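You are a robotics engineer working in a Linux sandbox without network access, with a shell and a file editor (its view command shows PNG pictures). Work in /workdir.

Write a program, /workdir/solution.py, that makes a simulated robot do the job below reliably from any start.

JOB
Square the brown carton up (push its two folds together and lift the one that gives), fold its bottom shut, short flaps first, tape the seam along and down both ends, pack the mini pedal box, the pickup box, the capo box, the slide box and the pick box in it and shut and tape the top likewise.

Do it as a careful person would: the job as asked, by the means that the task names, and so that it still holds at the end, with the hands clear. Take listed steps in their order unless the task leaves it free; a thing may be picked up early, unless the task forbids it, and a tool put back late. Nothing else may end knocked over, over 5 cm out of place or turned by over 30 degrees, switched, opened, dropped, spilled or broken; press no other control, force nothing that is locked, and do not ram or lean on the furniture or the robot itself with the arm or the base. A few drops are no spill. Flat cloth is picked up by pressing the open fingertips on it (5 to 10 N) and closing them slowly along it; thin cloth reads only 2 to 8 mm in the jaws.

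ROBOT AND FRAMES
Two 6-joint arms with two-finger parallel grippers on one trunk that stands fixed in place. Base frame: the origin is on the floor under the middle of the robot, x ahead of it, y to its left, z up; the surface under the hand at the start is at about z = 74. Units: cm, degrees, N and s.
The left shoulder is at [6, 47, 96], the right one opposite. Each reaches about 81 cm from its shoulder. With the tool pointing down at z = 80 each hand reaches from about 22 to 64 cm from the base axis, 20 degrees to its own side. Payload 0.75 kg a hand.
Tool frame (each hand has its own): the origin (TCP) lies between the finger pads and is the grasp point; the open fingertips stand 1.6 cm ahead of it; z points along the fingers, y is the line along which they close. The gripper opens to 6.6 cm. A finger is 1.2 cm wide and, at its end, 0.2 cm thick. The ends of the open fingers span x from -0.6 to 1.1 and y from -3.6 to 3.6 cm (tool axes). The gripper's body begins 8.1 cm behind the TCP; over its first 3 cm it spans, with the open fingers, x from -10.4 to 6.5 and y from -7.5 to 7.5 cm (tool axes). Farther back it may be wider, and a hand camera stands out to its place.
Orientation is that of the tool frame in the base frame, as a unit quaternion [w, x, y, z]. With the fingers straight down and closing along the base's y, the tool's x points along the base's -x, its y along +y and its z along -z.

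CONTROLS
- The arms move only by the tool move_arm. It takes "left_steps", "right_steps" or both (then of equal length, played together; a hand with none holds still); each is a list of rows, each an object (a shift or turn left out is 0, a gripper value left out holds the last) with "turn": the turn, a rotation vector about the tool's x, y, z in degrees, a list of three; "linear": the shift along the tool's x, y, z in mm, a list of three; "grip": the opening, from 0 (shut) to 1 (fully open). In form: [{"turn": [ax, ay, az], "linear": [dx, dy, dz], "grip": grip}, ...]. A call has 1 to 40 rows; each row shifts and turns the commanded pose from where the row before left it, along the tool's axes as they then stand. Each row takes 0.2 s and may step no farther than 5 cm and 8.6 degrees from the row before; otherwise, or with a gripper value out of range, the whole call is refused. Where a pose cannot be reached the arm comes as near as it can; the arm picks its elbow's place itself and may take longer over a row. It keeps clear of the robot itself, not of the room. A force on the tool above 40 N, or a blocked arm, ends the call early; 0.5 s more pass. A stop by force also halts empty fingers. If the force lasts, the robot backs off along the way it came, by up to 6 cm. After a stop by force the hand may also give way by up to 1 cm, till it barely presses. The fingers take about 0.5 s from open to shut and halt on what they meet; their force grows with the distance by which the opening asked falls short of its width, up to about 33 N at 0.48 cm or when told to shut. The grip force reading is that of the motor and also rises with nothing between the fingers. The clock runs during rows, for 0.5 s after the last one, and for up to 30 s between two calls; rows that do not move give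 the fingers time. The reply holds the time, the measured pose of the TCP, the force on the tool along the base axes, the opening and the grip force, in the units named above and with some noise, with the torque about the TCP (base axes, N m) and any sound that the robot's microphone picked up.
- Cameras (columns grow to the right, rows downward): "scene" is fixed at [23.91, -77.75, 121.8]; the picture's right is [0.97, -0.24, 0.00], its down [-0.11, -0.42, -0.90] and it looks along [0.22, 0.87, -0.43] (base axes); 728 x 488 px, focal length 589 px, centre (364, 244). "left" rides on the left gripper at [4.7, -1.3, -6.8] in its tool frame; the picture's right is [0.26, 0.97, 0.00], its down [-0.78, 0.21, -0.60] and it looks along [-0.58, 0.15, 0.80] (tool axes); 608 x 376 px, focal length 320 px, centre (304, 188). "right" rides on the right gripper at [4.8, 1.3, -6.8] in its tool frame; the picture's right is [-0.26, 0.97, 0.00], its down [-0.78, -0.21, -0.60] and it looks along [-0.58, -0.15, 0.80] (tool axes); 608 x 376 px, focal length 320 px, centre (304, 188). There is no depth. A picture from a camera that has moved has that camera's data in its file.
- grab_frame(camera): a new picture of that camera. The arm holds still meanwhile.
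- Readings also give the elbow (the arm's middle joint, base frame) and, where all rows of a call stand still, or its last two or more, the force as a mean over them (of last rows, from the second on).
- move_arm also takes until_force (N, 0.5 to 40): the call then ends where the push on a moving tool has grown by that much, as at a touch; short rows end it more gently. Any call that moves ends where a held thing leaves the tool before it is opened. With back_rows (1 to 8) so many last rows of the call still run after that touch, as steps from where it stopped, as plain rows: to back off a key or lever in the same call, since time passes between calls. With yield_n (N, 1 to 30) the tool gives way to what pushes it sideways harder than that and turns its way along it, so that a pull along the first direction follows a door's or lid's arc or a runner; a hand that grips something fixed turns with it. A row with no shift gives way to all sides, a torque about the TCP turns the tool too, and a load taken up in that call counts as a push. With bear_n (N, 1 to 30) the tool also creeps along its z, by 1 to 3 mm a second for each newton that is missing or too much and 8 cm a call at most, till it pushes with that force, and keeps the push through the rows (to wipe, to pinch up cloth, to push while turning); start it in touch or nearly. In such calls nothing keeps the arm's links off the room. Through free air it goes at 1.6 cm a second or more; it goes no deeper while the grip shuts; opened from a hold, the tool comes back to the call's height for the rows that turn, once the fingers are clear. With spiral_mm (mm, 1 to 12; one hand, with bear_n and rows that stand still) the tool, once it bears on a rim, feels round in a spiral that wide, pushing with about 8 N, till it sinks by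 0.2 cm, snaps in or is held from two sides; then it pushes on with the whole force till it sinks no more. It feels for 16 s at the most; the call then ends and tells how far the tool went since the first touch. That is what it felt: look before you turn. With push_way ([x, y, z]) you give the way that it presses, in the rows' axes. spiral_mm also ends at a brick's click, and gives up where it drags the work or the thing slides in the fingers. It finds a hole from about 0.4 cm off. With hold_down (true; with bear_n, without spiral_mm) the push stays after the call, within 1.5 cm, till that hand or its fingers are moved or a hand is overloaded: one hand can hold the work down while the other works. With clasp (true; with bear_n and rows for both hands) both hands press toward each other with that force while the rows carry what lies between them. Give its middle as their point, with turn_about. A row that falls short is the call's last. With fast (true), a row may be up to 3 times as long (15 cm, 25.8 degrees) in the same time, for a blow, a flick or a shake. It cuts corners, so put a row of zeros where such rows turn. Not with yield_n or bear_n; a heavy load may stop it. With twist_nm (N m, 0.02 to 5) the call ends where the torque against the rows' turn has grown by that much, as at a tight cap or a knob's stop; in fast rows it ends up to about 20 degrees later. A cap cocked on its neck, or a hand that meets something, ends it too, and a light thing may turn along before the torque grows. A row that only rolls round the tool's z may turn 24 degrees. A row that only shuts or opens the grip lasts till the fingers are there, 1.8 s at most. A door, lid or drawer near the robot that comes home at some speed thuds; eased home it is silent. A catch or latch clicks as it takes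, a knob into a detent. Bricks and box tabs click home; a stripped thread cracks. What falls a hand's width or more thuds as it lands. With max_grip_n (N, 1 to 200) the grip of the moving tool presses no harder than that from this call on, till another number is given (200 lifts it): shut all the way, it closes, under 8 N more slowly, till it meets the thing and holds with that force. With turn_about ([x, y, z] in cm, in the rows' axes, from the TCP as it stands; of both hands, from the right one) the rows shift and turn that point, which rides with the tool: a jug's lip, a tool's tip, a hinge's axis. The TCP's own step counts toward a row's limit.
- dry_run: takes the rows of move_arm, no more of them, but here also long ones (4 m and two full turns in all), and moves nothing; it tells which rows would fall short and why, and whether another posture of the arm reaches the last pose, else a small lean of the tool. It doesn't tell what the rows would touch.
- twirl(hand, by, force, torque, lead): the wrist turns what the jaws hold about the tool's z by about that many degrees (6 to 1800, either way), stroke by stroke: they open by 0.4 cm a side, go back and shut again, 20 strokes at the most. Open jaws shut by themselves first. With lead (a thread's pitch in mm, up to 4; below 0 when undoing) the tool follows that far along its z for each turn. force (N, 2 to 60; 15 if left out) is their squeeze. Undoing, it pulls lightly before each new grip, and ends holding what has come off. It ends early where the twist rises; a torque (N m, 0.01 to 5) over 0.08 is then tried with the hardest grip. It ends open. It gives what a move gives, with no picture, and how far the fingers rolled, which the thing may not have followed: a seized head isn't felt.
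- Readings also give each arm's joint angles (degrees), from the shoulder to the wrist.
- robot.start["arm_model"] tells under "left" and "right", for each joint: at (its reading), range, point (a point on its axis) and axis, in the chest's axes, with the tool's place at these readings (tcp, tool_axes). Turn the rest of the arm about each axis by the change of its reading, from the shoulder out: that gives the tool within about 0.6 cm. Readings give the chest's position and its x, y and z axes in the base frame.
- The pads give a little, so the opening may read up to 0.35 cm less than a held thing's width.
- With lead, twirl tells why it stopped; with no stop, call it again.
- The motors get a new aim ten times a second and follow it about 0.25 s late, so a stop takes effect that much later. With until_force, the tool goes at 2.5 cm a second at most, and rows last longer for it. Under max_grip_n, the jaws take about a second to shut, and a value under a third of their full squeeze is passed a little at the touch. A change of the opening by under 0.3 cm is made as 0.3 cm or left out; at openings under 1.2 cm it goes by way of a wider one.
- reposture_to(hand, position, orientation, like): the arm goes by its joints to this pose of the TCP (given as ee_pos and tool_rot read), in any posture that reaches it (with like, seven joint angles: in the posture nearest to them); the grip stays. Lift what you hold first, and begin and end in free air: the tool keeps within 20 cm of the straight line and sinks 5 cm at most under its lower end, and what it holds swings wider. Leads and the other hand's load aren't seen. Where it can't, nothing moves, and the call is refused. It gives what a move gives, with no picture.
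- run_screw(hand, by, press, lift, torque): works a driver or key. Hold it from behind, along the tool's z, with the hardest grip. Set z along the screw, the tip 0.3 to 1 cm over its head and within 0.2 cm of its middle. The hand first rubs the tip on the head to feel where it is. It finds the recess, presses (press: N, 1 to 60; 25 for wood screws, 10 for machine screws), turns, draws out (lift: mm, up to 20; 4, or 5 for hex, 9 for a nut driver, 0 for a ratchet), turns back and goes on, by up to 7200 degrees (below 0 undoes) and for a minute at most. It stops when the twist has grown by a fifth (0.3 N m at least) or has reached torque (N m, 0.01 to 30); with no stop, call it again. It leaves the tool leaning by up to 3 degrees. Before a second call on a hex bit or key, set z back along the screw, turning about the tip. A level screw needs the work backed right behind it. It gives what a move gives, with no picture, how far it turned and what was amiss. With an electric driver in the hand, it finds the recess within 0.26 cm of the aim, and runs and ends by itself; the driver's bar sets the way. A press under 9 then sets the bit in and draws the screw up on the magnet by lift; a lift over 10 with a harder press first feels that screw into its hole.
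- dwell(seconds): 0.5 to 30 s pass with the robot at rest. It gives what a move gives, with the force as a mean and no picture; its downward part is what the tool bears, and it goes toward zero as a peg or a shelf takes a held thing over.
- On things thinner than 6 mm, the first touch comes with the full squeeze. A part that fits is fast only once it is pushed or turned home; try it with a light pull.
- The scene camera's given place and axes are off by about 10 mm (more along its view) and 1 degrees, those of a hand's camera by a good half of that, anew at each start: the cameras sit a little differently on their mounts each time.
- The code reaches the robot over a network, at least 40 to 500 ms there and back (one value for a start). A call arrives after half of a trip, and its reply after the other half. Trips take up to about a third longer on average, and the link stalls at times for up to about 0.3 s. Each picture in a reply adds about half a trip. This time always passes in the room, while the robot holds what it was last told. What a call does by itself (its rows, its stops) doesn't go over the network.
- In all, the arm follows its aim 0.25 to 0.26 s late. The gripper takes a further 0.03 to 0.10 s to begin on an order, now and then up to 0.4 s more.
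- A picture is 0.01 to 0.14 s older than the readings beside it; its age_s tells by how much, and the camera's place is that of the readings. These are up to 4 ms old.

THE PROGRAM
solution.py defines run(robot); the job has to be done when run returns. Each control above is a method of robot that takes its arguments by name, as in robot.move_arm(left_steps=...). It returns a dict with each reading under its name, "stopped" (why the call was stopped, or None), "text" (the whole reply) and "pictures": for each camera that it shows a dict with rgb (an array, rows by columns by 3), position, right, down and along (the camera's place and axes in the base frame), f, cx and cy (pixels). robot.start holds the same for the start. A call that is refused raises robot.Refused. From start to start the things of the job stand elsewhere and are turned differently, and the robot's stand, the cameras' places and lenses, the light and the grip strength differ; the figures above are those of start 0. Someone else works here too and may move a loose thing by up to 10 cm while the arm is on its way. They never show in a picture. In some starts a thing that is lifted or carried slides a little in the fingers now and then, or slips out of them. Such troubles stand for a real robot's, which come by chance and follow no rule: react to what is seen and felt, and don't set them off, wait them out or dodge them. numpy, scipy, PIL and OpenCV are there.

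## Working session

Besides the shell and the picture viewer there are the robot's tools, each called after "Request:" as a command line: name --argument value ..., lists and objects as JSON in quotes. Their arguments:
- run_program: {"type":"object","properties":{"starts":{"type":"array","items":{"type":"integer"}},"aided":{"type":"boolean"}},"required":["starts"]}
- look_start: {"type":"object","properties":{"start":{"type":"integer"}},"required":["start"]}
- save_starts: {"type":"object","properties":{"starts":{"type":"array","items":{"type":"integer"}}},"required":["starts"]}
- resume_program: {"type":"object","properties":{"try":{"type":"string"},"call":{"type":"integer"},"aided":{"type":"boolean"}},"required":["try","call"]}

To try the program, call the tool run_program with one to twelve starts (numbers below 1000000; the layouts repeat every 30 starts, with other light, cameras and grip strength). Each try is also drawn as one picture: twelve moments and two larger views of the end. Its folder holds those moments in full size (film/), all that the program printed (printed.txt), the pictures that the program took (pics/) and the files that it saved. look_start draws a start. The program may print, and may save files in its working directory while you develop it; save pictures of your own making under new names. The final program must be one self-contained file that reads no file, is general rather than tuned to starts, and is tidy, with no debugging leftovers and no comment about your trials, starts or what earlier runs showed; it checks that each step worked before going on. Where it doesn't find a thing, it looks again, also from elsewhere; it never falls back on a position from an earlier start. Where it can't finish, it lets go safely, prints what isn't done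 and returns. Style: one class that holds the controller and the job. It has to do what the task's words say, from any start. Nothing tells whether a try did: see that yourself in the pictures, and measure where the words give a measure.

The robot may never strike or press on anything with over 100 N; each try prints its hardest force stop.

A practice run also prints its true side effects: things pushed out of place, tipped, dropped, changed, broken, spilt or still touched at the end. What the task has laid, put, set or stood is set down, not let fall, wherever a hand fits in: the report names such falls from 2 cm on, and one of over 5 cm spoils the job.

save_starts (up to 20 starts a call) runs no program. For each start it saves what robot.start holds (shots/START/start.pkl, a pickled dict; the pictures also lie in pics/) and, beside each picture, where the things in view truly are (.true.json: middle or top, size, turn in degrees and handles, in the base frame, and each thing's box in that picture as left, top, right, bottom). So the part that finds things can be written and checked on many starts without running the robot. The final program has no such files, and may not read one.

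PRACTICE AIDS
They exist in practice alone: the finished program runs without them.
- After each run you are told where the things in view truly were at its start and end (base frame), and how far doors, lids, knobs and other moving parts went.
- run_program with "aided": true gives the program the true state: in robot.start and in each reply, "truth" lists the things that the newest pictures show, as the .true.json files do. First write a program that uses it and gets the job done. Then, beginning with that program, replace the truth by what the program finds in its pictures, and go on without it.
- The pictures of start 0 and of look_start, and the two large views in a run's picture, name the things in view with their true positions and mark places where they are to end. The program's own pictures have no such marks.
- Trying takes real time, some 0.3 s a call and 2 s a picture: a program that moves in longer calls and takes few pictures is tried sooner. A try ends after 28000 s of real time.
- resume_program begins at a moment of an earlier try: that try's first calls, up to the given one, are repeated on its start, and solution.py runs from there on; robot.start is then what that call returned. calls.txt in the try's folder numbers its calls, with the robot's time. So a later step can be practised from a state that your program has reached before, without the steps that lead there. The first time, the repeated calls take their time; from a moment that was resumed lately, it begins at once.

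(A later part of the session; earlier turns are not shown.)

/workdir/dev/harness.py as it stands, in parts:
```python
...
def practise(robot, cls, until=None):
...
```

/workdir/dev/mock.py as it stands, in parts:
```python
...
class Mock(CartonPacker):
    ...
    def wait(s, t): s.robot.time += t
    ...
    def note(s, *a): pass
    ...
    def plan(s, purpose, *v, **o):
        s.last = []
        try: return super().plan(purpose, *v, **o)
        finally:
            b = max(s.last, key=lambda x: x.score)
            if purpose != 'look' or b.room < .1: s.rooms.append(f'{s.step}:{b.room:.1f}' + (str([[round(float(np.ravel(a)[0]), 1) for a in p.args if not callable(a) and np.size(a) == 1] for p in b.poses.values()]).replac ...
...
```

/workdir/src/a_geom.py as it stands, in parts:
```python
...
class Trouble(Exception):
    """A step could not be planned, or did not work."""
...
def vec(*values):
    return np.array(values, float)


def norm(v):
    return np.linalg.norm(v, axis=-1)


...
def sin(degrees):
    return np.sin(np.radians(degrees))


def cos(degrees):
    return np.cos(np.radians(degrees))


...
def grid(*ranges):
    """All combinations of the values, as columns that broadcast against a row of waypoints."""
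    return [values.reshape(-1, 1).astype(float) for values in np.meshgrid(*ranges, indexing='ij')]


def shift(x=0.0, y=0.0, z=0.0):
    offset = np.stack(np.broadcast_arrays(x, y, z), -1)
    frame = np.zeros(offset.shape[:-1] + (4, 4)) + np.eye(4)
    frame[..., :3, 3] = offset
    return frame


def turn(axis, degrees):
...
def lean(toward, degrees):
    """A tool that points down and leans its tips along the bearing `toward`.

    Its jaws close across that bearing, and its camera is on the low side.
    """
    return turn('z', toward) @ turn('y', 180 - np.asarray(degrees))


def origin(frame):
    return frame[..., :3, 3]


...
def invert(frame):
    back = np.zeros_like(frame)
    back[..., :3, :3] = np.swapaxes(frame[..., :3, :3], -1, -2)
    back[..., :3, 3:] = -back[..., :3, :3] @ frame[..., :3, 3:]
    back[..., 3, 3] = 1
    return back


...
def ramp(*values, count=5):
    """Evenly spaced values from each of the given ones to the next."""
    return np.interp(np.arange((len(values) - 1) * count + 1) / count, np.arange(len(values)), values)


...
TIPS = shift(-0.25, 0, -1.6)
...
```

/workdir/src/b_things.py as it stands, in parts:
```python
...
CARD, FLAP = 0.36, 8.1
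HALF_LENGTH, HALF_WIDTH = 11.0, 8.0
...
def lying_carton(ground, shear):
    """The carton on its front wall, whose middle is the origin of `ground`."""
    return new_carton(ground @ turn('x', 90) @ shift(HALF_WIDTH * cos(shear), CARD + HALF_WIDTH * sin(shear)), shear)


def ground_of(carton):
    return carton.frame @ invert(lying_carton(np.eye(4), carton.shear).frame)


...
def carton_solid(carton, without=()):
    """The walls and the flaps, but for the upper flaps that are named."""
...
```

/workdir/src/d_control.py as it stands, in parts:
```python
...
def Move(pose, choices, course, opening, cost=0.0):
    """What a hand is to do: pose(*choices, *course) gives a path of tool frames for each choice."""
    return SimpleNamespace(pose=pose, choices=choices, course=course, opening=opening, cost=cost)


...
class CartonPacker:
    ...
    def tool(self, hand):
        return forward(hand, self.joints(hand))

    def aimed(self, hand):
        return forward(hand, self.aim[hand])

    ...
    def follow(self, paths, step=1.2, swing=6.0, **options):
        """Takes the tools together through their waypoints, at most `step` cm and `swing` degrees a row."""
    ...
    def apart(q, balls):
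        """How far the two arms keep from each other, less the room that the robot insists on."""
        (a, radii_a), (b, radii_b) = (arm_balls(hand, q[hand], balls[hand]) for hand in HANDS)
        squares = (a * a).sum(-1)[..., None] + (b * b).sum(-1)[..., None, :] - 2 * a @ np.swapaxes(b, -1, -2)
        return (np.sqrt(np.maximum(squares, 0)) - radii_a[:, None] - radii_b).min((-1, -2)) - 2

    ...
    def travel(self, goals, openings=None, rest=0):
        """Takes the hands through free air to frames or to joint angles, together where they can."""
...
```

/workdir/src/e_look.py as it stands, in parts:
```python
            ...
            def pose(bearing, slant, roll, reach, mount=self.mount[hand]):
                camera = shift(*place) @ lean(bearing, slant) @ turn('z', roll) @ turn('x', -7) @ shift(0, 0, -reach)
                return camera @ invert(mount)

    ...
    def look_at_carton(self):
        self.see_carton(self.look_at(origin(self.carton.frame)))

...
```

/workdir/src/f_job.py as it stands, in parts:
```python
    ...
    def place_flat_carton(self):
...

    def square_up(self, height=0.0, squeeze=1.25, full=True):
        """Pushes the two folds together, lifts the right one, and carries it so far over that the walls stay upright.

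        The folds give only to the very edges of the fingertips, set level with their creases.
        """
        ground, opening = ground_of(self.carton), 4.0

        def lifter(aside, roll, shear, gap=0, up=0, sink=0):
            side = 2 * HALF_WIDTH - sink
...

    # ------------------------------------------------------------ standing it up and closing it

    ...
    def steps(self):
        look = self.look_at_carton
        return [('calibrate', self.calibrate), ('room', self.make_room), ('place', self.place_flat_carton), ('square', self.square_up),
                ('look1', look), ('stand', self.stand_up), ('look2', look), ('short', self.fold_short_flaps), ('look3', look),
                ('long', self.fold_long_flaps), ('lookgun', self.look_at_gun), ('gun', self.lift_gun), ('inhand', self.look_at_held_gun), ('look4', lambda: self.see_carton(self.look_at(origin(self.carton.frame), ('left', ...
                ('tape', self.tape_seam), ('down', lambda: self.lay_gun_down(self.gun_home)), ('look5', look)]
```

```bash
cd /workdir && cat dev/harness.py dev/truth.py dev/mock.py dev/x4.py dev/x1.py dev/layouts.py dv.sh lg.sh; cat dev/e14.py
```

```text
# ---------------------------------------------------------------- practice only: harness
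import os, pickle, glob, json, time, traceback
np.set_printoptions(precision=1, suppress=True, linewidth=200)
START = int(os.getcwd().split('start')[-1]) if 'start' in os.getcwd() else 0

class Spy:
    def __init__(s, robot): s.robot = robot; s.start = robot.start; s.Refused = robot.Refused; s.n = 0; s.truth = []; s.heard = []; s.log = []; s.time = 0; s.moves = []
    def __getattr__(s, name):
        def call(**k):
            o = getattr(s.robot, name)(**k); s.n += 1; s.time = o.get('time_s', s.time)
            if name != 'grab_frame': s.moves.append((s.n, name, k, {a: b for a, b in o.items() if a not in ('pictures', 'truth')}))
            if name == 'grab_frame': s.truth.append(o.get('truth'))
            s.heard += [l[7:] for l in o.get('text', '').split('\n') if l.startswith('heard')]
            if o.get('stopped'): print('  STOP', s.n, o['stopped'][:150])
            return o
        return call

class Dev(CartonPacker):
    NOTES = ()
    def picture(s, hand):
        shot = super().picture(hand); shot.call = s.robot.n; shot.truth = s.robot.truth[-1]; shot.step = s.step
        shot.state = {k: getattr(s, k, None) for k in ('carton', 'gun', 'gun_in_hand')}; shot.state['boxes'] = dict(s.boxes)
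        shot.state['q'] = {h: s.joints(h) for h in HANDS}; shot.state['width'] = {h: s.width(h) for h in HANDS}
        s.robot.log.append(shot); return shot
    def truth_of(s, shots, scene=True):
        L = [x.truth for x in shots]
        if scene: s.robot.grab_frame(camera='scene'); L = [s.robot.truth[-1]] + L
        return merge_truth(L)
    def note(s, *a):
        if a[0] in ('settle', 'edges'): print(s.robot.n, a[0], *[str(np.round(x, 2).tolist()) for x in a[1:]], file=open('log.txt', 'a')); return
        if s.NOTES != 'all' and a[0] not in s.NOTES and s.step not in s.NOTES: return
        T = s.truth_of([]); c = true_carton(T, s.carton)
        err = {h: (origin(s.tool(h)) - origin(s.aimed(h))).round(1).tolist() for h in HANDS}
        print('  ', s.robot.n, *[np.round(x * 1.0, 2) if not isinstance(x, str) else x for x in a], 'e', *err.values(), 'F', *[[round(x) for x in s.reading[h + '_wrist_force']] for h in HANDS],
              c and carton_text(c), *s.robot.heard, file=open('log.txt', 'a')); s.robot.heard = []
    def see_table(s, shots, points):
        s.robot.grab_frame(camera='scene')
        T = merge_truth([s.robot.start.get('truth')] + s.robot.truth); json.dump([list(T0) for T0 in s.robot.truth if T0], open('survey_truth.json', 'w'))
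        w = layout(START % 30)
        s.carton = true_carton(T); g = ground_of(s.carton); s.carton = lying_carton(stand(g[0, 3], g[1, 3], TABLE, yaw_of(g)), 2)
        s.boxes = {k: true_frame(T[k]) for k in BOXES}; s.tray = true_tray(T['blue order tray']) if 'blue order tray' in T else w.tray
        s.leaflet = true_leaflet(T['carton leaflet']) if 'carton leaflet' in T else w.leaflet; s.table = w.table
        s.gun = true_frame(T['red tape gun']) if 'red tape gun' in T else w.gun
        if 'red tape gun' not in T: s.look_at_gun()
        s.gun_home = s.gun; s.points = points
        tops = [(p[2] - TRAY_FLOOR - BOXES[k].size[2]) for k, f in s.boxes.items() for p in points if (np.abs(apply(invert(f), p[None])[0, :2]) < BOXES[k].size[:2] / 2 - .4).all()]
        print('   pts', len(points), 'top err %.2f' % np.median(tops), 'ground', pose_text(g), 'gun', pose_text(s.gun), 'rel', pose_text(invert(g) @ s.gun))
    def see_carton(s, shots):
        c = true_carton(s.truth_of(shots), s.carton); print('   carton', carton_text(c), file=open('log.txt', 'a'))
        if abs(c.frame[2, 2]) > .9: c.frame = stand(*origin(c.frame), yaw_of(c.frame))
        else: g = ground_of(c); c.frame = lying_carton(stand(g[0, 3], g[1, 3], TABLE, yaw_of(g)), c.shear).frame
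        s.carton = c
    def see_gun(s, shots): s.gun = true_frame(s.truth_of(shots, False)['red tape gun'])
    def true_grip(s, t):
        tool = s.tool('right'); c = vec(*t['centre']); w = tool[:3, :3].T @ (c - t['handles'][0])
        gy = vec(0, np.sign(w[1]), 0); gx = unit(w * vec(1, 0, 1)); G = shift(*c); G[:3, :3] = tool[:3, :3] @ np.c_[gx, gy, np.cross(gx, gy)]
        return invert(G) @ tool
    def see_held_gun(s, shots):
        g = s.true_grip(s.truth_of(shots)['red tape gun']); print('   grip', origin(g), 'phi %.1f' % atan(g[0, 2], -g[2, 2]), s.width('right')); s.hold_gun(g)

def practise(robot, cls, until=None):
    spy = Spy(robot); j = cls(spy) if robot.start['time_s'] == 0 else cls.__new__(cls); first = 0
    if robot.start['time_s'] > 0:
        for f in sorted(glob.glob(f'/workdir/runs/*_start{START}/ck_*.pkl'))[::-1]:
            d = pickle.load(open(f, 'rb'))
            if abs(d['reading']['time_s'] - robot.start['time_s']) < .3 and norm(vec(*d['reading']['right_ee_pos']) - robot.start['right_ee_pos']) < .1: break
        else: raise RuntimeError('no checkpoint')
        spy.n, name = d.pop('call'), d.pop('next'); j.__dict__.update(d); j.robot = spy; first = [n for n, _ in j.steps()].index(name); print('resumed', f)
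    try:
        marks = []
        for i, (name, step) in enumerate(j.steps()):
            if i < first: continue
            if i > first and not name.startswith('look'):
                j.wait(.5); d = {k: v for k, v in j.__dict__.items() if k != 'robot'}; d['reading'] = {k: v for k, v in j.reading.items() if k not in ('pictures', 'truth')}
                pickle.dump({**d, 'call': spy.n, 'next': name}, open(f'ck_{name}.pkl', 'wb')); marks.append(f'{name}:{spy.n}@{spy.time:.0f}')
            j.step = name; step()
            if name == until: break
    except Trouble as e: print('TROUBLE in', j.step, e, traceback.extract_tb(e.__traceback__)[1:][-3:][0].lineno)
    finally:
        print(*marks, 'end %.0f' % spy.time)
        for x in spy.log: x.rgb = None
        pickle.dump(spy.log, open('shots.pkl', 'wb')); pickle.dump(({a: b for a, b in robot.start.items() if a not in ('pictures', 'truth')}, spy.moves, j.errors), open('moves.pkl', 'wb'))

# ---------------------------------------------------------------- practice only: truth -> state
WALLS = ('front', 'right', 'back', 'left')

def merge_truth(lists):
    return {t['name'].replace('brown carton ', ''): t for l in lists for t in (l or [])}

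def half_turned(c):
    return changed(c, frame=c.frame @ turn('z', 180), upper=c.upper[2:] + c.upper[:2], lower=c.lower[2:] + c.lower[:2])

def over_turned(c):
    sw = lambda a: [a[2], a[1], a[0], a[3]]
    return changed(c, frame=c.frame @ turn('x', 180), shear=180 - c.shear, upper=sw(c.lower), lower=sw(c.upper))

def true_carton(T, like=None):
    sh = [T[k]['now'] for k in ('right wall', 'left wall') if k in T] + [180 - T[k]['now'] for k in ('back wall',) if k in T]
    shear = np.mean(sh) if sh else (like.shear if like else 2)
    c = new_carton(np.eye(4), shear, *[[T.get(f'{w} {e} flap', {}).get('now', np.nan) for w in WALLS] for e in ('bottom', 'top')])
    A, B = [], []
    for k, w in enumerate(WALLS):
        n = w + ' wall' if k else 'brown carton'
        if n in T: A.append(origin(wall_frame(c, k))); B.append(T[n]['centre'])
        for lower, e in ((False, 'bottom'), (True, 'top')):
            n = f'{w} {e} flap'
            if n in T:
                F = flap_frame(c, k, T[n]['now'], lower); A += [origin(F @ shift(0, 0, FLAP / 2)), origin(F)]; B += [T[n]['centre'], T[n]['pivot']]
    if len(A) < 4: return None
    A, B = np.array(A), np.array(B); R = Rotation.align_vectors(B - B.mean(0), A - A.mean(0))[0].as_matrix()
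    c.frame = np.eye(4); c.frame[:3, :3] = R; c.frame[:3, 3] = B.mean(0) - R @ A.mean(0)
    c.miss = np.abs(apply(c.frame, A) - B).max()
    if like is not None:
        c = max((c, half_turned(c), over_turned(c), half_turned(over_turned(c))), key=lambda x: np.trace(x.frame[:3, :3].T @ like.frame[:3, :3]))
    for k in range(4):
        if np.isnan(c.upper[k]): c.upper[k] = like.upper[k] if like else 0
        if np.isnan(c.lower[k]): c.lower[k] = like.lower[k] if like else 0
    return c

def true_frame(t): return stand(*t['centre'], t['yaw'])
def true_tray(t): return stand(*t['centre'][:2], TABLE, t['yaw'] + 90 * (t['size'][0] < t['size'][1]))
def true_leaflet(t): return stand(*t['centre'][:2], TABLE, wrap(t['yaw'] + 90, 180)) @ shift(-t['size'][1] / 2)
def pose_text(f): return f'({f[0,3]:.1f},{f[1,3]:.1f},{f[2,3]:.1f},{yaw_of(f):.0f})'
def carton_text(c):
    return f'{pose_text(c.frame)} up{c.frame[2,2]:.2f} sh{c.shear:.0f} U{[round(a) for a in c.upper]} L{[round(a) for a in c.lower]}'
import sys
for f in ('src/a_geom','src/b_things','src/c_vision'): exec(compile(open(f'/workdir/{f}.py').read(),f,'exec'))
import glob
exec(compile(''.join(open(f).read() for f in sorted(glob.glob('/workdir/src/[d-y]_*.py'))),'cls','exec'))
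for f in ('dev/truth','dev/layouts'): exec(compile(open(f'/workdir/{f}.py').read(),f,'exec'))
import time, traceback
np.set_printoptions(precision=1, suppress=True, linewidth=200)
class Fake:
    Refused = RuntimeError
    def __init__(s, n):
        s.start = pickle.load(open(f'/workdir/shots/{n}/start.pkl', 'rb')); s.time = 0
class Mock(CartonPacker):
    """no physics: the hands are where they are aimed"""
    def joints(s, hand): return s.aim[hand] if hasattr(s, 'aim') else read_joints(hand, s.reading)
    def play(s, tracks, openings=None, rest=0, free=False, **feel):
        s.opening.update(openings or {}); s.robot.time += .2 * (max([len(t) for t in tracks.values()], default=0) + rest) + .8
        for h, t in tracks.items(): s.aim[h] = t[-1]
    def settle(s, *a, **k): pass
    def wait(s, t): s.robot.time += t
    def width(s, hand): return {"room": 2.1, "gun": 2.1, "stand": .3}.get(s.step, 0)
    def picture(s, hand): return None
    def note(s, *a): pass
    def see_carton(s, shots): pass
    see_gun = see_held_gun = see_carton
    def weigh(s, moves, **o):
        b = super().weigh(moves, **o); b.moves, b.o = moves, o; s.last.append(b); return b
    def explain(s, b):
        o = dict(b.o); o.pop('mind_other', 0); touch, skip = o.pop('touch', ()), o.pop('skip', ()); S = {k: v for k, v in {**s.solids(), **o}.items() if k not in skip}; out = []; Q = {}; B = {}
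        for h, m in b.moves.items():
            P = b.poses[h](*m.course); P = P.reshape(-1, 4, 4); q = Q[h] = inverse(h, P); B[h] = s.balls(h, m.opening); c, r = arm_balls(h, q, B[h])
            sl = [slack(h, P[i:i + 1]) for i in range(len(P))]; i = np.argmin(sl); L = [(sl[i], f'slack@{i}{q[i].round().astype(int).tolist()}'.replace(' ', ''))]
            for k, v in S.items():
                f = TIP_BALLS * (k in touch); d = distance(c[:, f:], v) - r[f:]; i, n = np.unravel_index(d.argmin(), d.shape); L.append((d.min(), f'{k}@{i}b{n + f}'))
            out += [f'{h[0]}:{t}={v:.1f}' for v, t in sorted(L)[:3] if v < 1]
        for h in HANDS: Q.setdefault(h, s.aim[h]); B.setdefault(h, s.balls(h))
        g = np.ravel(s.apart(Q, B)); return ' {' + ' '.join(out) + (f' apart@{g.argmin()}={g.min():.1f}' if g.min() < 1 else '') + '}'
    def plan(s, purpose, *v, **o):
        s.last = []
        try: return super().plan(purpose, *v, **o)
        finally:
            b = max(s.last, key=lambda x: x.score)
            if purpose != 'look' or b.room < .1: s.rooms.append(f'{s.step}:{b.room:.1f}' + (str([[round(float(np.ravel(a)[0]), 1) for a in p.args if not callable(a) and np.size(a) == 1] for p in b.poses.values()]).replace(' ', '').replace('.0', '') if s.verbose else '') + (s.explain(b) if b.room < (.6 if s.verbose else .1) else ''))
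def trial(n, verbose=False, until=None, cls=Mock):
    j = cls(Fake(n)); w = layout(n); j.rooms = []; j.last = []; j.verbose = verbose; t0 = time.time()
    for k in ('carton', 'gun', 'tray', 'leaflet', 'table', 'boxes'): setattr(j, k, getattr(w, k))
    j.gun_home = j.gun; j.aim = {h: vec(*q) for h, q in zip(HANDS, SURVEY[-1])}; end = 'ok'
    try:
        for name, step in j.steps()[1:]:
            j.step = name; step()
            if name in ('stand', 'place'): j.rooms.append(pose_text(j.carton.frame))
            if name == until: break
    except Trouble as e: end = f'TROUBLE {j.step}: {e} {[x.lineno for x in traceback.extract_tb(e.__traceback__)][1:]}'
    print(n, end, f'{j.robot.time:.0f}s cpu{time.time() - t0:.0f}', *j.rooms, flush=True); return j
if __name__ == '__main__':
    a = sys.argv[1:]; v = '-v' in a; until = [x[2:] for x in a if x.startswith('u=')]
    for n in [int(x) for x in a if x.isdigit()] or range(30): trial(n, v, until[0] if until else None)
exec(open('/workdir/dev/x3.py').read().split('def run')[0].replace('class X','class X3'))
class X(X3):
    def turns(s):
        s.slide_carton(s.squaring_place()); s.see_carton([])
        for i, (at, loops, r) in enumerate([(10, 0, 0), (10, 2, 2), (3, 2, 2), (12, 0, 0), (12, 3, 1), (10, 3, 1)]):
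            g = ground_of(s.carton); d = 14 if yaw_of(g) < -90 else -14; s.note('TURN', at, loops, r, d)
            s.slide_carton(g @ shift(at) @ turn('z', d) @ shift(-at), at, loops, r); s.see_carton([])
    def steps(s):
        L = super().steps(); return L[:2] + [('turns', s.turns)] * (START in (3, 26)) + L[2:]
def run(robot): practise(robot, X)
class X(Dev):
    NOTES = ('open', 'over', 'pinch', 'stood', 'shorts', 'half', 'longs', 'tape', 'laid', 'handle')
def run(robot): practise(robot, X)
import json, glob, os, pickle
EDGE=[24.5,25,21,22,23,19,19,23,15,17,17,22,19,15,21,24,14,18,14,24,25,14,21,14,19,20,19,24,20,18]
FOOT=[61,62,61,60,60,57,56,59,51,54,54,61,56,52,60,63,51,57,52,64,63,51,58,51,57,56,57,62,58,57]
def layout_truth(s):
    L = [json.load(open(f))['things'] for k in (s, s + 30, s + 60) for f in glob.glob(f'/workdir/shots/{k}/pics/*.true.json')]
    for f in glob.glob('/workdir/runs/*/survey.pkl'):
        if int(f.split('start')[1].split('/')[0]) % 30 == s:
            g = f.replace('survey.pkl', 'survey_truth.json')
            if not os.path.exists(g): json.dump(pickle.load(open(f, 'rb'))['truth'], open(g, 'w'))
    for f in glob.glob('/workdir/runs/*/survey_truth.json'):
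        if int(f.split('start')[1].split('/')[0]) % 30 == s: L += json.load(open(f))
    return merge_truth(L)
def fake_gun(c, s):
    P = outline(GUN_HEAD + GUN_HANDLE); S = carton_solid(c)
    for y in np.arange(-25, -90, -.5):
        g = stand(FOOT[s] - 15, y, GUN_MIDDLE, s * 7 % 30 - 15)
        if distance(apply(g, P), S).min() > 1 + s * 3 % 7 and y < c.frame[1, 3] - 15: return g
def layout(s):
    T = layout_truth(s); w = SimpleNamespace(); c = true_carton(T)
    g = ground_of(c); w.carton = lying_carton(stand(g[0, 3], g[1, 3], TABLE, yaw_of(g)), 2); g = ground_of(w.carton)
    w.boxes = {k: true_frame(T[k]) for k in BOXES if k in T}
    P = np.array([origin(f) for f in w.boxes.values()]); y = yaw_of(list(w.boxes.values())[0])
    w.tray = true_tray(T['blue order tray']) if 'blue order tray' in T else stand(*P.mean(0)[:2], TABLE, y)
    w.leaflet = true_leaflet(T['carton leaflet']) if 'carton leaflet' in T else stand(FOOT[s], -13, TABLE, 0)
    w.gun = true_frame(T['red tape gun']) if 'red tape gun' in T else fake_gun(w.carton, s)
    w.table = (EDGE[s], 100, -85, 55); w.known = [k for k in ('blue order tray', 'carton leaflet', 'red tape gun') if k in T]
    return w
#!/bin/bash
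# ./dv.sh dev/xNN.py : practice build
cd /workdir; cat src/[a-y]_*.py dev/truth.py dev/layouts.py dev/harness.py "$@" > solution.py; python3 -m py_compile solution.py
#!/bin/bash
# ./lg.sh RUN STARTS... : compact logs
r=$1; shift; for s in "$@"; do echo "== $s"; sed -e 's/U\[0, 0, 0, 0\] //; s/L\[0, 0, 0, 0\]//; s/up-\?0.00 //; s/up-\?1.00 //; s/, /,/g; s/-0\.0\([],]\)/0\1/g; s/\.0\([],) ]\)/\1/g; s/^ *//' /workdir/runs/${r}_start$s/log.txt | grep -Ev "${SKIP:-NOTHING}" | uniq; done
def exp(d):
    def walls(): d.pic('scene'); T = d.truth; return T['brown carton']['tilt'], T['right wall']['now'], T['brown carton']['centre'], T['brown carton']['yaw']
    G = Rz(np.radians(-97)); u, v = G[:,0], G[:,1]; O = V(44.2,-2.6, 74); g = 5.5
    lam = lambda th: np.interp(th, [20,50,90,135], [32,40,42,24]); pr = lambda th: np.interp(th, [20,70,80,110,135], [0,0,.5,.5,.3])
    p, R = cradle(O, u, 20, 32, g)
    d.jgo(left=stop_pose(O, u, -12, 8, 38), right=(p - R[:,2]*9, R), rgrip=g/6.6, quiet=True)
    d.go(left=stop_pose(O, u, -11.2, 0, 38), right=(p, R), step=1.5); print(walls())
    def to(a0, a1, k=1):
        d.go(right=[cradle(O, u, b, lam(b), g, pr(b)*k) for b in np.linspace(a0,a1,int(abs(a1-a0)/4)+2)[1:]], step=1.5); print(walls())
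    to(20,55); to(55,81)
    d.rel(dl=-u*3+UP*.5, quiet=True, step=1); print(walls()); d.rel(dl=-u*3+UP*8, quiet=True); d.rel(dl=-u*10+UP*6, quiet=True); print(walls())
    to(81,115); to(115,138); to(138,80,0)
    d.rel(dr=u*3+UP*3, quiet=True, step=1); d.rel(dr=u*4+UP*4, quiet=True); print(walls())
    c, u, v, w = carton(d); u = unit(V(u[0],u[1],0)); M = np.c_[u, np.cross(UP, u), UP]
    if d.truth['right wall']['now'] > 60: quarter(d, c + (w@u)*1.5*u, M, V(39,-10,74+13.1), -60)
```

```bash
cd /workdir && SKIP='settle' ./lg.sh 049 3 | tail -14; ls runs/049_start3/pics | tail -20; grep -n "def cradle" -A12 dev/*.py | head -30
```

```text
130 opened 1 e [0.6,0.3,0.3] [0.2,-0.5,0.1] F [9,-3,-5] [0,-6,-7] (40.1,-15.2,78.9,-83) sh28 
carton (40.1,-16.2,75.4,-83) sh7 
134 TRIAL -0.4 e [-0.2,0,-0.2] [0,-0.1,0.1] F [7,-8,-7] [-1,-1,-8] (40.1,-16.2,75.4,-83) sh7 
137 edges [-11.64,0.18] [27.67,0.47]
139 trouble stopped in row 6 (left hand): the force on the tool passed its limit at 40 N (the readings are from after the stop); the commanded pose is now the measured one e [0,0,0] [0,0,0] F [4,-4,-1] [-1,-1,0] (40.4,-15.8,75,-83) sh4 
carton (40.7,-15.3,75.3,-83) sh6 L[1,0,0,0]
145 edges [-11.47,0.21] [27.75,0.78]
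146 edges [-10.38,0.14] [27.37,0.82]
147 edges [-10.64,0.15] [25.11,8.29]
148 opened 1 e [0.6,0.2,0.3] [0.3,-0.7,-0.1] F [7,-3,-4] [0,-5,-6] (40.8,-13.9,78.7,-83) sh30 L[1,0,0,0]
150 upright e [0.4,0,0.2] [0.3,-0.4,0] F [7,-6,-7] [-10,-9,-2] (39.8,-8.1,82.4,-82) sh84 L[1,0,0,0]
152 left gone e [0.2,-0.1,-0.1] [0.2,-0.1,0] F [9,-6,-4] [-8,-6,-1] (39.8,-8.8,77.4,-78) sh23 L[1,0,0,0]
154 over e [0.1,0.1,-0.1] [0.2,-0.1,0.1] F [4,-5,-4] [-9,-11,1] (39.8,-8.8,77.4,-78) sh23 
carton (39.8,-8.8,77.4,-78) sh23 
154_scene.json
154_scene.png
159_scene.json
159_scene.png
161_scene.json
161_scene.png
168_scene.json
168_scene.png
170_scene.json
170_scene.png
172_scene.json
172_scene.png
174_scene.json
174_scene.png
180_left.json
180_left.png
181_right.json
181_right.png
182_scene.json
182_scene.png
dev/e10.py:1:def cradle(O, u, v, th, lam, g=6.6, press=0.):
dev/e10.py-2-    t, l = np.radians(th), np.radians(lam)
dev/e10.py-3-    K = O + u*(11 + (16.1-press)*np.cos(t)) + UP*(0.45 + (16.1-press)*np.sin(t))
dev/e10.py-4-    z = -u*np.sin(l) - UP*np.cos(l); y = -u*np.cos(l) + UP*np.sin(l)
dev/e10.py-5-    if lam < 90 - th: tip = K + z*min(g*np.tan(l), 0.7 + th*0.08)
dev/e10.py-6-    else: tip = K - g*np.sin(l)/np.sin(t)*(u*np.cos(t) + UP*np.sin(t))
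dev/e10.py-7-    return tipped(tip + y*g/2, frame(z, y))
dev/e10.py-8-def exp(d):
dev/e10.py-9-    G = Rz(np.radians(-98)); u, v = G[:,0], G[:,1]; O = V(43.8,-6.6,74) - v*2
dev/e10.py-10-    RL = lean(u, 35); p, R = cradle(O, u, v, 2, 15)
dev/e10.py-11-    d.go(left=tipped(O-u*12.5+UP*8, RL), right=(p+u*1+UP*8, R), lgrip=0.7, rgrip=1)
dev/e10.py-12-    d.go(left=tipped(O-u*12+UP*0.4, RL), right=(p+u*.8, R), step=1.5); show(d)
dev/e10.py-13-    d.go(left=tipped(O-u*11.2+UP*0.4, RL), right=cradle(O,u,v,2,15,press=.6), step=.5); show(d)
--
dev/h.py:69:def cradle(O, u, th, lam, g, press=0.):
dev/h.py-70-    t, l = np.radians(th), np.radians(lam)
dev/h.py-71-    K = O + u*(11 + 16*np.cos(t)) + UP*(.35 + 16*np.sin(t) - press); e = u*np.cos(t) + UP*np.sin(t); n = u*np.sin(t) - UP*np.cos(t)
dev/h.py-72-    z = -u*np.sin(l) - UP*np.cos(l); y = -u*np.cos(l) + UP*np.sin(l)
dev/h.py-73-    drop = g*np.sin(l) - .38
dev/h.py-74-    if lam < 90 - th: tip = K + n*.38 + z*(drop - .38*np.cos(t))/np.cos(l)
dev/h.py-75-    else: tip = K + n*.38 - e*(drop - .38*np.cos(t))/np.sin(t)
dev/h.py-76-    return tipped(tip + y*g/2, frame(z, y))
dev/h.py-77-def stop_pose(O, u, s, z, ln):
dev/h.py-78-    RL = lean(u, ln); low = RL @ V(.85, 0, 1.6); fr = RL @ V(-.35, 0, 1.6)
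dev/h.py-79-    return O + u*(s - fr@u) + UP*(z - low[2]), RL
dev/h.py-80-def hinge(d, name):
dev/h.py-81-    """middle of a flap's hinge, direction of the open flap, inward direction"""
```

View /workdir/runs/049_start3/pics/170_scene.png

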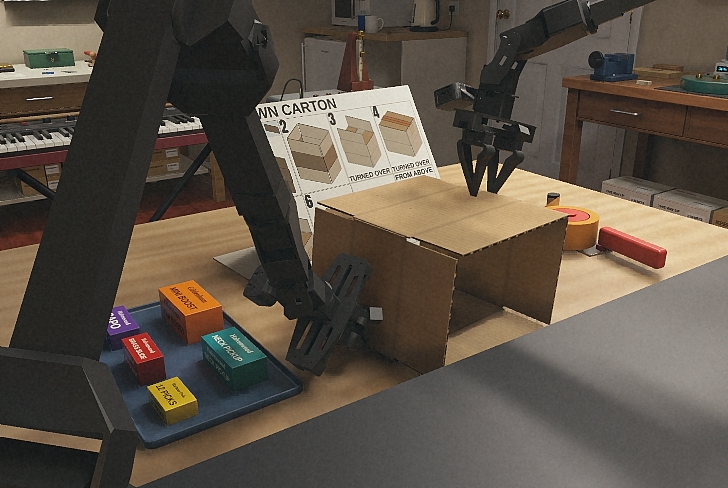

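```bash
cd /workdir && python3 - <<'EOF'
import re
s=open('src/f_job.py').read()
a=s.index("    def square_up(self"); b=s.index("    # ------------------------------------------------------------ standing it up")
new='''    def raise_walls(self, height):
        """Pushes the two folds together, lifts the right one, and carries it so far over that the walls stay upright.

        A flat carton gives only to the very edges of the fingertips, set level with its creases. As the
        fold rises, the right hand sinks over it, till its inner finger holds the carton down.
        """
        ground, first, opening = ground_of(self.carton), self.carton.shear, 5.5
        flat = first < 12
        squeeze = 1.25 if flat else 0.5

        def lifter(aside, roll, shear, gap=0, up=0):
            slant = np.interp(shear, (25, 50, 90, 135), (16, 40, 42, 24))
            sunk = np.interp(shear, (25, 55), (0 if flat else 0.8, 1))
            drop = sunk * (opening * sin(slant) - CARD) - CARD * cos(shear) - (1 - sunk) * height
            steep = np.maximum(shear, 90 - slant)
            edge = shift(HALF_LENGTH + 2 * HALF_WIDTH * cos(shear) + CARD * sin(shear) - drop * cos(steep) / sin(steep) + gap,
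                         aside, CARD * (1 - cos(shear)) + 2 * HALF_WIDTH * sin(shear) - drop + up)
            return ground @ edge @ lean(180, slant) @ shift(-opening / 2) @ turn('z', roll) @ TIPS

        stops, lifters = grid(range(-21, 36, 7), (40, 44), (-90, 90)), grid((-1, 0, 1), (-90, 90))
        shears = vec(first, first, first, 50, 82, 82, 105, 135)
        course = vec(1.5, 1, -squeeze, 0, 0, 3, 12, 14), vec(6, 0, 0, 0, 0, 6, 12, 16)
        moves = {'left': Move(partial(self.stop_pose, ground), stops, course, 0, np.abs(stops[0]) / 40 - stops[1] / 20),
                 'right': Move(lifter, lifters, (shears, np.r_[1, [0] * 7], np.r_[6, [0] * 7]), opening, np.abs(lifters[0]) / 4)}
        poses = self.plan('square the carton up', moves, touch=('table', 'carton'),
                          carton=carton_solid(lying_carton(ground @ shift(vec(0, 0, squeeze, 0, 0, 0, 0, 0)), shears)))
        stop, lifter = poses['left'], poses['right']

        def span():
            """How far the two fingertips' edges are apart."""
            edges = [self.tool(hand) @ invert(pose[0]) @ ground @ edge for hand, pose, edge in (
                ('left', stop(0, 0), shift(-HALF_LENGTH, 0, 0.27)), ('right', lifter(2), shift(27, 0, 0.92 + height)))]
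            self.note('edges', *[origin(invert(ground) @ edge)[::2] for edge in edges])
            return norm(origin(edges[0] - edges[1]))

        self.travel({'left': stop(1.5, 6)[0], 'right': lifter(first, 1.5, 6)[0]}, {'left': 0, 'right': opening})
        self.follow({'left': stop(vec(1.5, 1.1), vec(1.8, 0.8)), 'right': lifter(first, vec(1.5, 1.1), vec(1.6, 0.6))},
                    rest=1, free=True)
        self.follow({'left': stop(0.7, -0.4), 'right': lifter(first, 0.7)}, step=0.3, rest=1)
        self.follow({'left': stop(-squeeze, -0.4), 'right': lifter(first, -squeeze)}, step=0.4, rest=1)
        if flat:
            before = span()
            self.follow({'left': stop(-ramp(squeeze, 0.5), -0.4), 'right': lifter(ramp(2, 30), -ramp(squeeze, 0.5))},
                        step=0.6, rest=1)
            if span() > max(before, 37.5) - 0.6:
                self.follow({'left': stop(vec(-0.3, -0.2, 1), vec(-0.3, -0.3, 0.3)),
                             'right': lifter(vec(15, 3, 3), vec(-0.3, -0.2, 1))})
                self.follow({'left': stop(1, 6), 'right': lifter(3, 1, 6)}, step=2.5, free=True)
                self.note('shut', height)
                return
        shears = ramp(30 if flat else first, 82, count=14)
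        self.follow({'left': stop(-0.2, -0.3), 'right': lifter(shears, np.interp(shears, (30, 60), (-0.3, 0)),
                                                               np.interp(shears, (65, 76), (0, -0.6)))}, rest=1)
        self.note('upright', height)
        self.follow({'left': stop(vec(1, 3, 12, 14), vec(0.5, 6, 12, 16))}, step=2.5, free=True)
        self.note('left gone')
        self.follow({'right': lifter(ramp(82, 138, count=12), 0, ramp(-0.6, -0.3, count=12))})
        self.note('over')
        self.wait(10)
        self.follow({'right': lifter(ramp(138, 78, count=12))}, step=1.5)
        self.follow({'right': lifter(78, vec(2, 4), vec(2, 7))}, step=2, free=True)
        self.carton = lying_carton(ground, 82)

    def square_up(self):
        for height in (0.1, 0.25, -0.1, 0.4, 0.1, 0.25):
            if self.carton.shear < 12:
                self.place_flat_carton()
            self.raise_walls(height)
            self.look_at_carton()
            if self.carton.shear > 72:
                return
        raise Trouble('the carton does not stay square')

'''
s=s[:a]+new+s[b:]
s=s.replace("""('place', self.place_flat_carton), ('square', self.square_up),
                ('look1', look), ('stand'""","""('place', self.place_flat_carton), ('square', self.square_up),
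                ('stand'""")
open('src/f_job.py','w').write(s)
s=open('dev/mock.py').read()
s=s.replace("    def note(s, *a): pass","    def note(s, *a): pass\n    def tool(s, h): return s.aimed(h)")
open('dev/mock.py','w').write(s)
EOF
OMP_NUM_THREADS=1 python3 dev/mock.py u=stand 2>&1 | cut -c1-260
```

```text
0 ok 104s cpu4 room:2.0 room:2.0 place:2.0 place:2.0 place:2.0 (36.4,-21.0,74.6,-94) square:2.0 square:1.7 stand:1.7 (40.0,-14.0,87.1,-40)
1 ok 101s cpu4 room:2.0 room:2.0 place:2.0 place:2.0 place:2.0 (39.8,-19.5,74.6,-84) square:2.0 square:1.7 stand:1.7 (40.0,-14.0,87.1,-40)
2 ok 90s cpu4 room:2.0 place:2.0 place:2.0 place:2.0 (37.0,-19.5,74.6,-90) square:2.0 square:1.7 stand:1.7 (37.0,-14.0,87.1,-40)
3 ok 103s cpu4 room:2.0 room:2.0 place:2.0 place:2.0 place:2.0 (38.4,-19.5,74.6,-94) square:2.0 square:1.7 stand:1.7 (37.0,-14.0,87.1,-40)
4 ok 106s cpu4 room:2.0 room:2.0 place:2.0 place:2.0 place:2.0 (39.8,-19.5,74.6,-84) square:2.0 square:1.7 stand:1.7 (38.0,-14.0,87.1,-40)
5 ok 100s cpu4 room:2.0 room:2.0 place:2.0 place:2.0 place:2.0 (38.5,-21.0,74.6,-94) square:2.0 square:1.7 stand:1.7 (37.0,-14.0,87.1,-40)
6 ok 102s cpu3 room:2.0 room:2.0 place:2.0 place:2.0 place:2.0 (36.4,-28.5,74.6,-94) square:2.0 square:1.7 stand:1.7 (37.0,-14.0,87.1,-40)
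7 ok 97s cpu4 room:2.0 room:2.0 place:2.0 place:2.0 place:2.0 (36.4,-22.5,74.6,-94) square:2.0 square:1.7 stand:1.7 (38.0,-14.0,87.1,-40)
8 ok 102s cpu4 room:2.0 room:2.0 place:2.0 place:2.0 place:2.0 (35.0,-19.5,74.6,-90) square:2.0 square:1.7 stand:1.7 (35.0,-19.0,87.1,-55)
9 ok 102s cpu3 room:2.0 room:2.0 place:2.0 place:2.0 place:2.0 (37.0,-30.0,74.6,-90) square:2.0 square:1.7 stand:1.7 (37.0,-14.0,87.1,-40)
10 ok 106s cpu4 room:2.0 room:2.0 place:2.0 place:2.0 place:2.0 (37.2,-25.5,74.6,-89) square:2.0 square:1.7 stand:1.7 (37.0,-14.0,87.1,-40)
11 ok 86s cpu3 room:2.0 place:2.0 place:2.0 place:2.0 (37.0,-19.5,74.6,-90) square:2.0 square:1.7 stand:1.7 (37.0,-14.0,87.1,-40)
12 ok 90s cpu3 room:2.0 place:2.0 place:2.0 place:2.0 (34.9,-33.0,74.6,-91) square:2.0 square:1.6 stand:1.7 (37.0,-16.0,87.1,-40)
13 ok 101s cpu4 room:2.0 room:2.0 place:2.0 place:2.0 place:2.0 (37.0,-21.0,74.6,-90) square:2.0 square:1.7 stand:1.7 (36.0,-14.0,87.1,-45)
14 ok 86s cpu4 room:2.0 place:2.0 place:2.0 place:2.0 (37.0,-19.5,74.6,-90) square:2.0 square:1.7 stand:1.7 (37.0,-14.0,87.1,-40)
15 ok 98s cpu4 room:2.0 room:2.0 place:2.0 place:2.0 place:2.0 (37.0,-21.0,74.6,-90) square:2.0 square:1.7 stand:1.7 (39.0,-14.0,87.1,-40)
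16 ok 101s cpu4 room:2.0 room:2.0 place:2.0 place:2.0 place:2.0 (35.8,-25.5,74.6,-84) square:2.0 square:1.7 stand:1.7 (35.0,-19.0,87.1,-55)
17 ok 98s cpu4 room:2.0 room:2.0 place:2.0 place:2.0 place:2.0 (37.0,-19.5,74.6,-90) square:2.0 square:1.7 stand:1.7 (37.0,-14.0,87.1,-40)
18 ok 95s cpu3 room:1.4 place:1.4 place:2.0 place:1.4 (34.4,-36.0,74.6,-94) square:1.4 square:0.7 stand:1.7 (36.0,-22.0,87.1,-40)
19 ok 91s cpu3 room:2.0 place:2.0 place:2.0 place:2.0 (39.8,-19.5,74.6,-84) square:2.0 square:1.7 stand:1.7 (39.0,-14.0,87.1,-40)
20 ok 106s cpu3 room:2.0 room:2.0 place:2.0 place:2.0 place:2.0 (39.3,-30.0,74.6,-88) square:2.0 square:1.7 stand:1.7 (40.0,-14.0,87.1,-40)
21 ok 103s cpu4 room:2.0 room:2.0 place:2.0 place:2.0 place:2.0 (35.8,-19.5,74.6,-84) square:2.0 square:1.7 stand:1.7 (35.0,-19.0,87.1,-55)
22 ok 99s cpu3 room:2.0 room:2.0 place:2.0 place:2.0 place:2.0 (36.4,-31.5,74.6,-94) square:2.0 square:1.7 stand:1.7 (37.0,-14.0,87.1,-40)
23 ok 67s cpu3 room:2.0 place:2.0 (35.0,-22.0,74.6,-90) square:2.0 square:1.7 stand:1.7 (35.0,-19.0,87.1,-55)
24 ok 104s cpu3 room:2.0 room:2.0 place:2.0 place:2.0 place:2.0 (36.8,-22.5,74.6,-91) square:2.0 square:1.7 stand:1.7 (37.0,-14.0,87.1,-40)
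25 ok 100s cpu4 room:2.0 room:2.0 place:2.0 place:2.0 place:2.0 (35.0,-27.0,74.6,-90) square:2.0 square:1.7 stand:1.7 (37.0,-14.0,87.1,-40)
26 ok 103s cpu3 room:2.0 room:2.0 place:2.0 place:2.0 place:2.0 (39.8,-19.5,74.6,-84) square:2.0 square:1.7 stand:1.7 (37.0,-14.0,87.1,-40)
27 ok 90s cpu4 room:2.0 place:2.0 place:2.0 place:2.0 (37.8,-19.5,74.6,-84) square:2.0 square:1.7 stand:1.7 (39.0,-14.0,87.1,-40)
28 ok 100s cpu3 room:1.9 room:2.0 place:1.9 place:2.0 place:1.9 (43.0,-27.0,74.6,-90) square:1.9 square:1.3 stand:2.0 (37.0,-15.0,87.1,-40)
29 ok 101s cpu3 room:2.0 room:2.0 place:2.0 place:2.0 place:2.0 (37.0,-19.5,74.6,-90) square:2.0 square:1.7 stand:1.7 (37.0,-14.0,87.1,-40)
```

```bash
cd /workdir && cat > dev/x1.py <<'EOF'
class X(Dev):
    NOTES = ('shut', 'upright', 'left gone', 'over', 'pinch', 'stood', 'shorts', 'half', 'longs', 'tape', 'laid', 'handle')
def run(robot): practise(robot, X)
EOF
./dv.sh dev/x1.py
```

```text
(no output)
```

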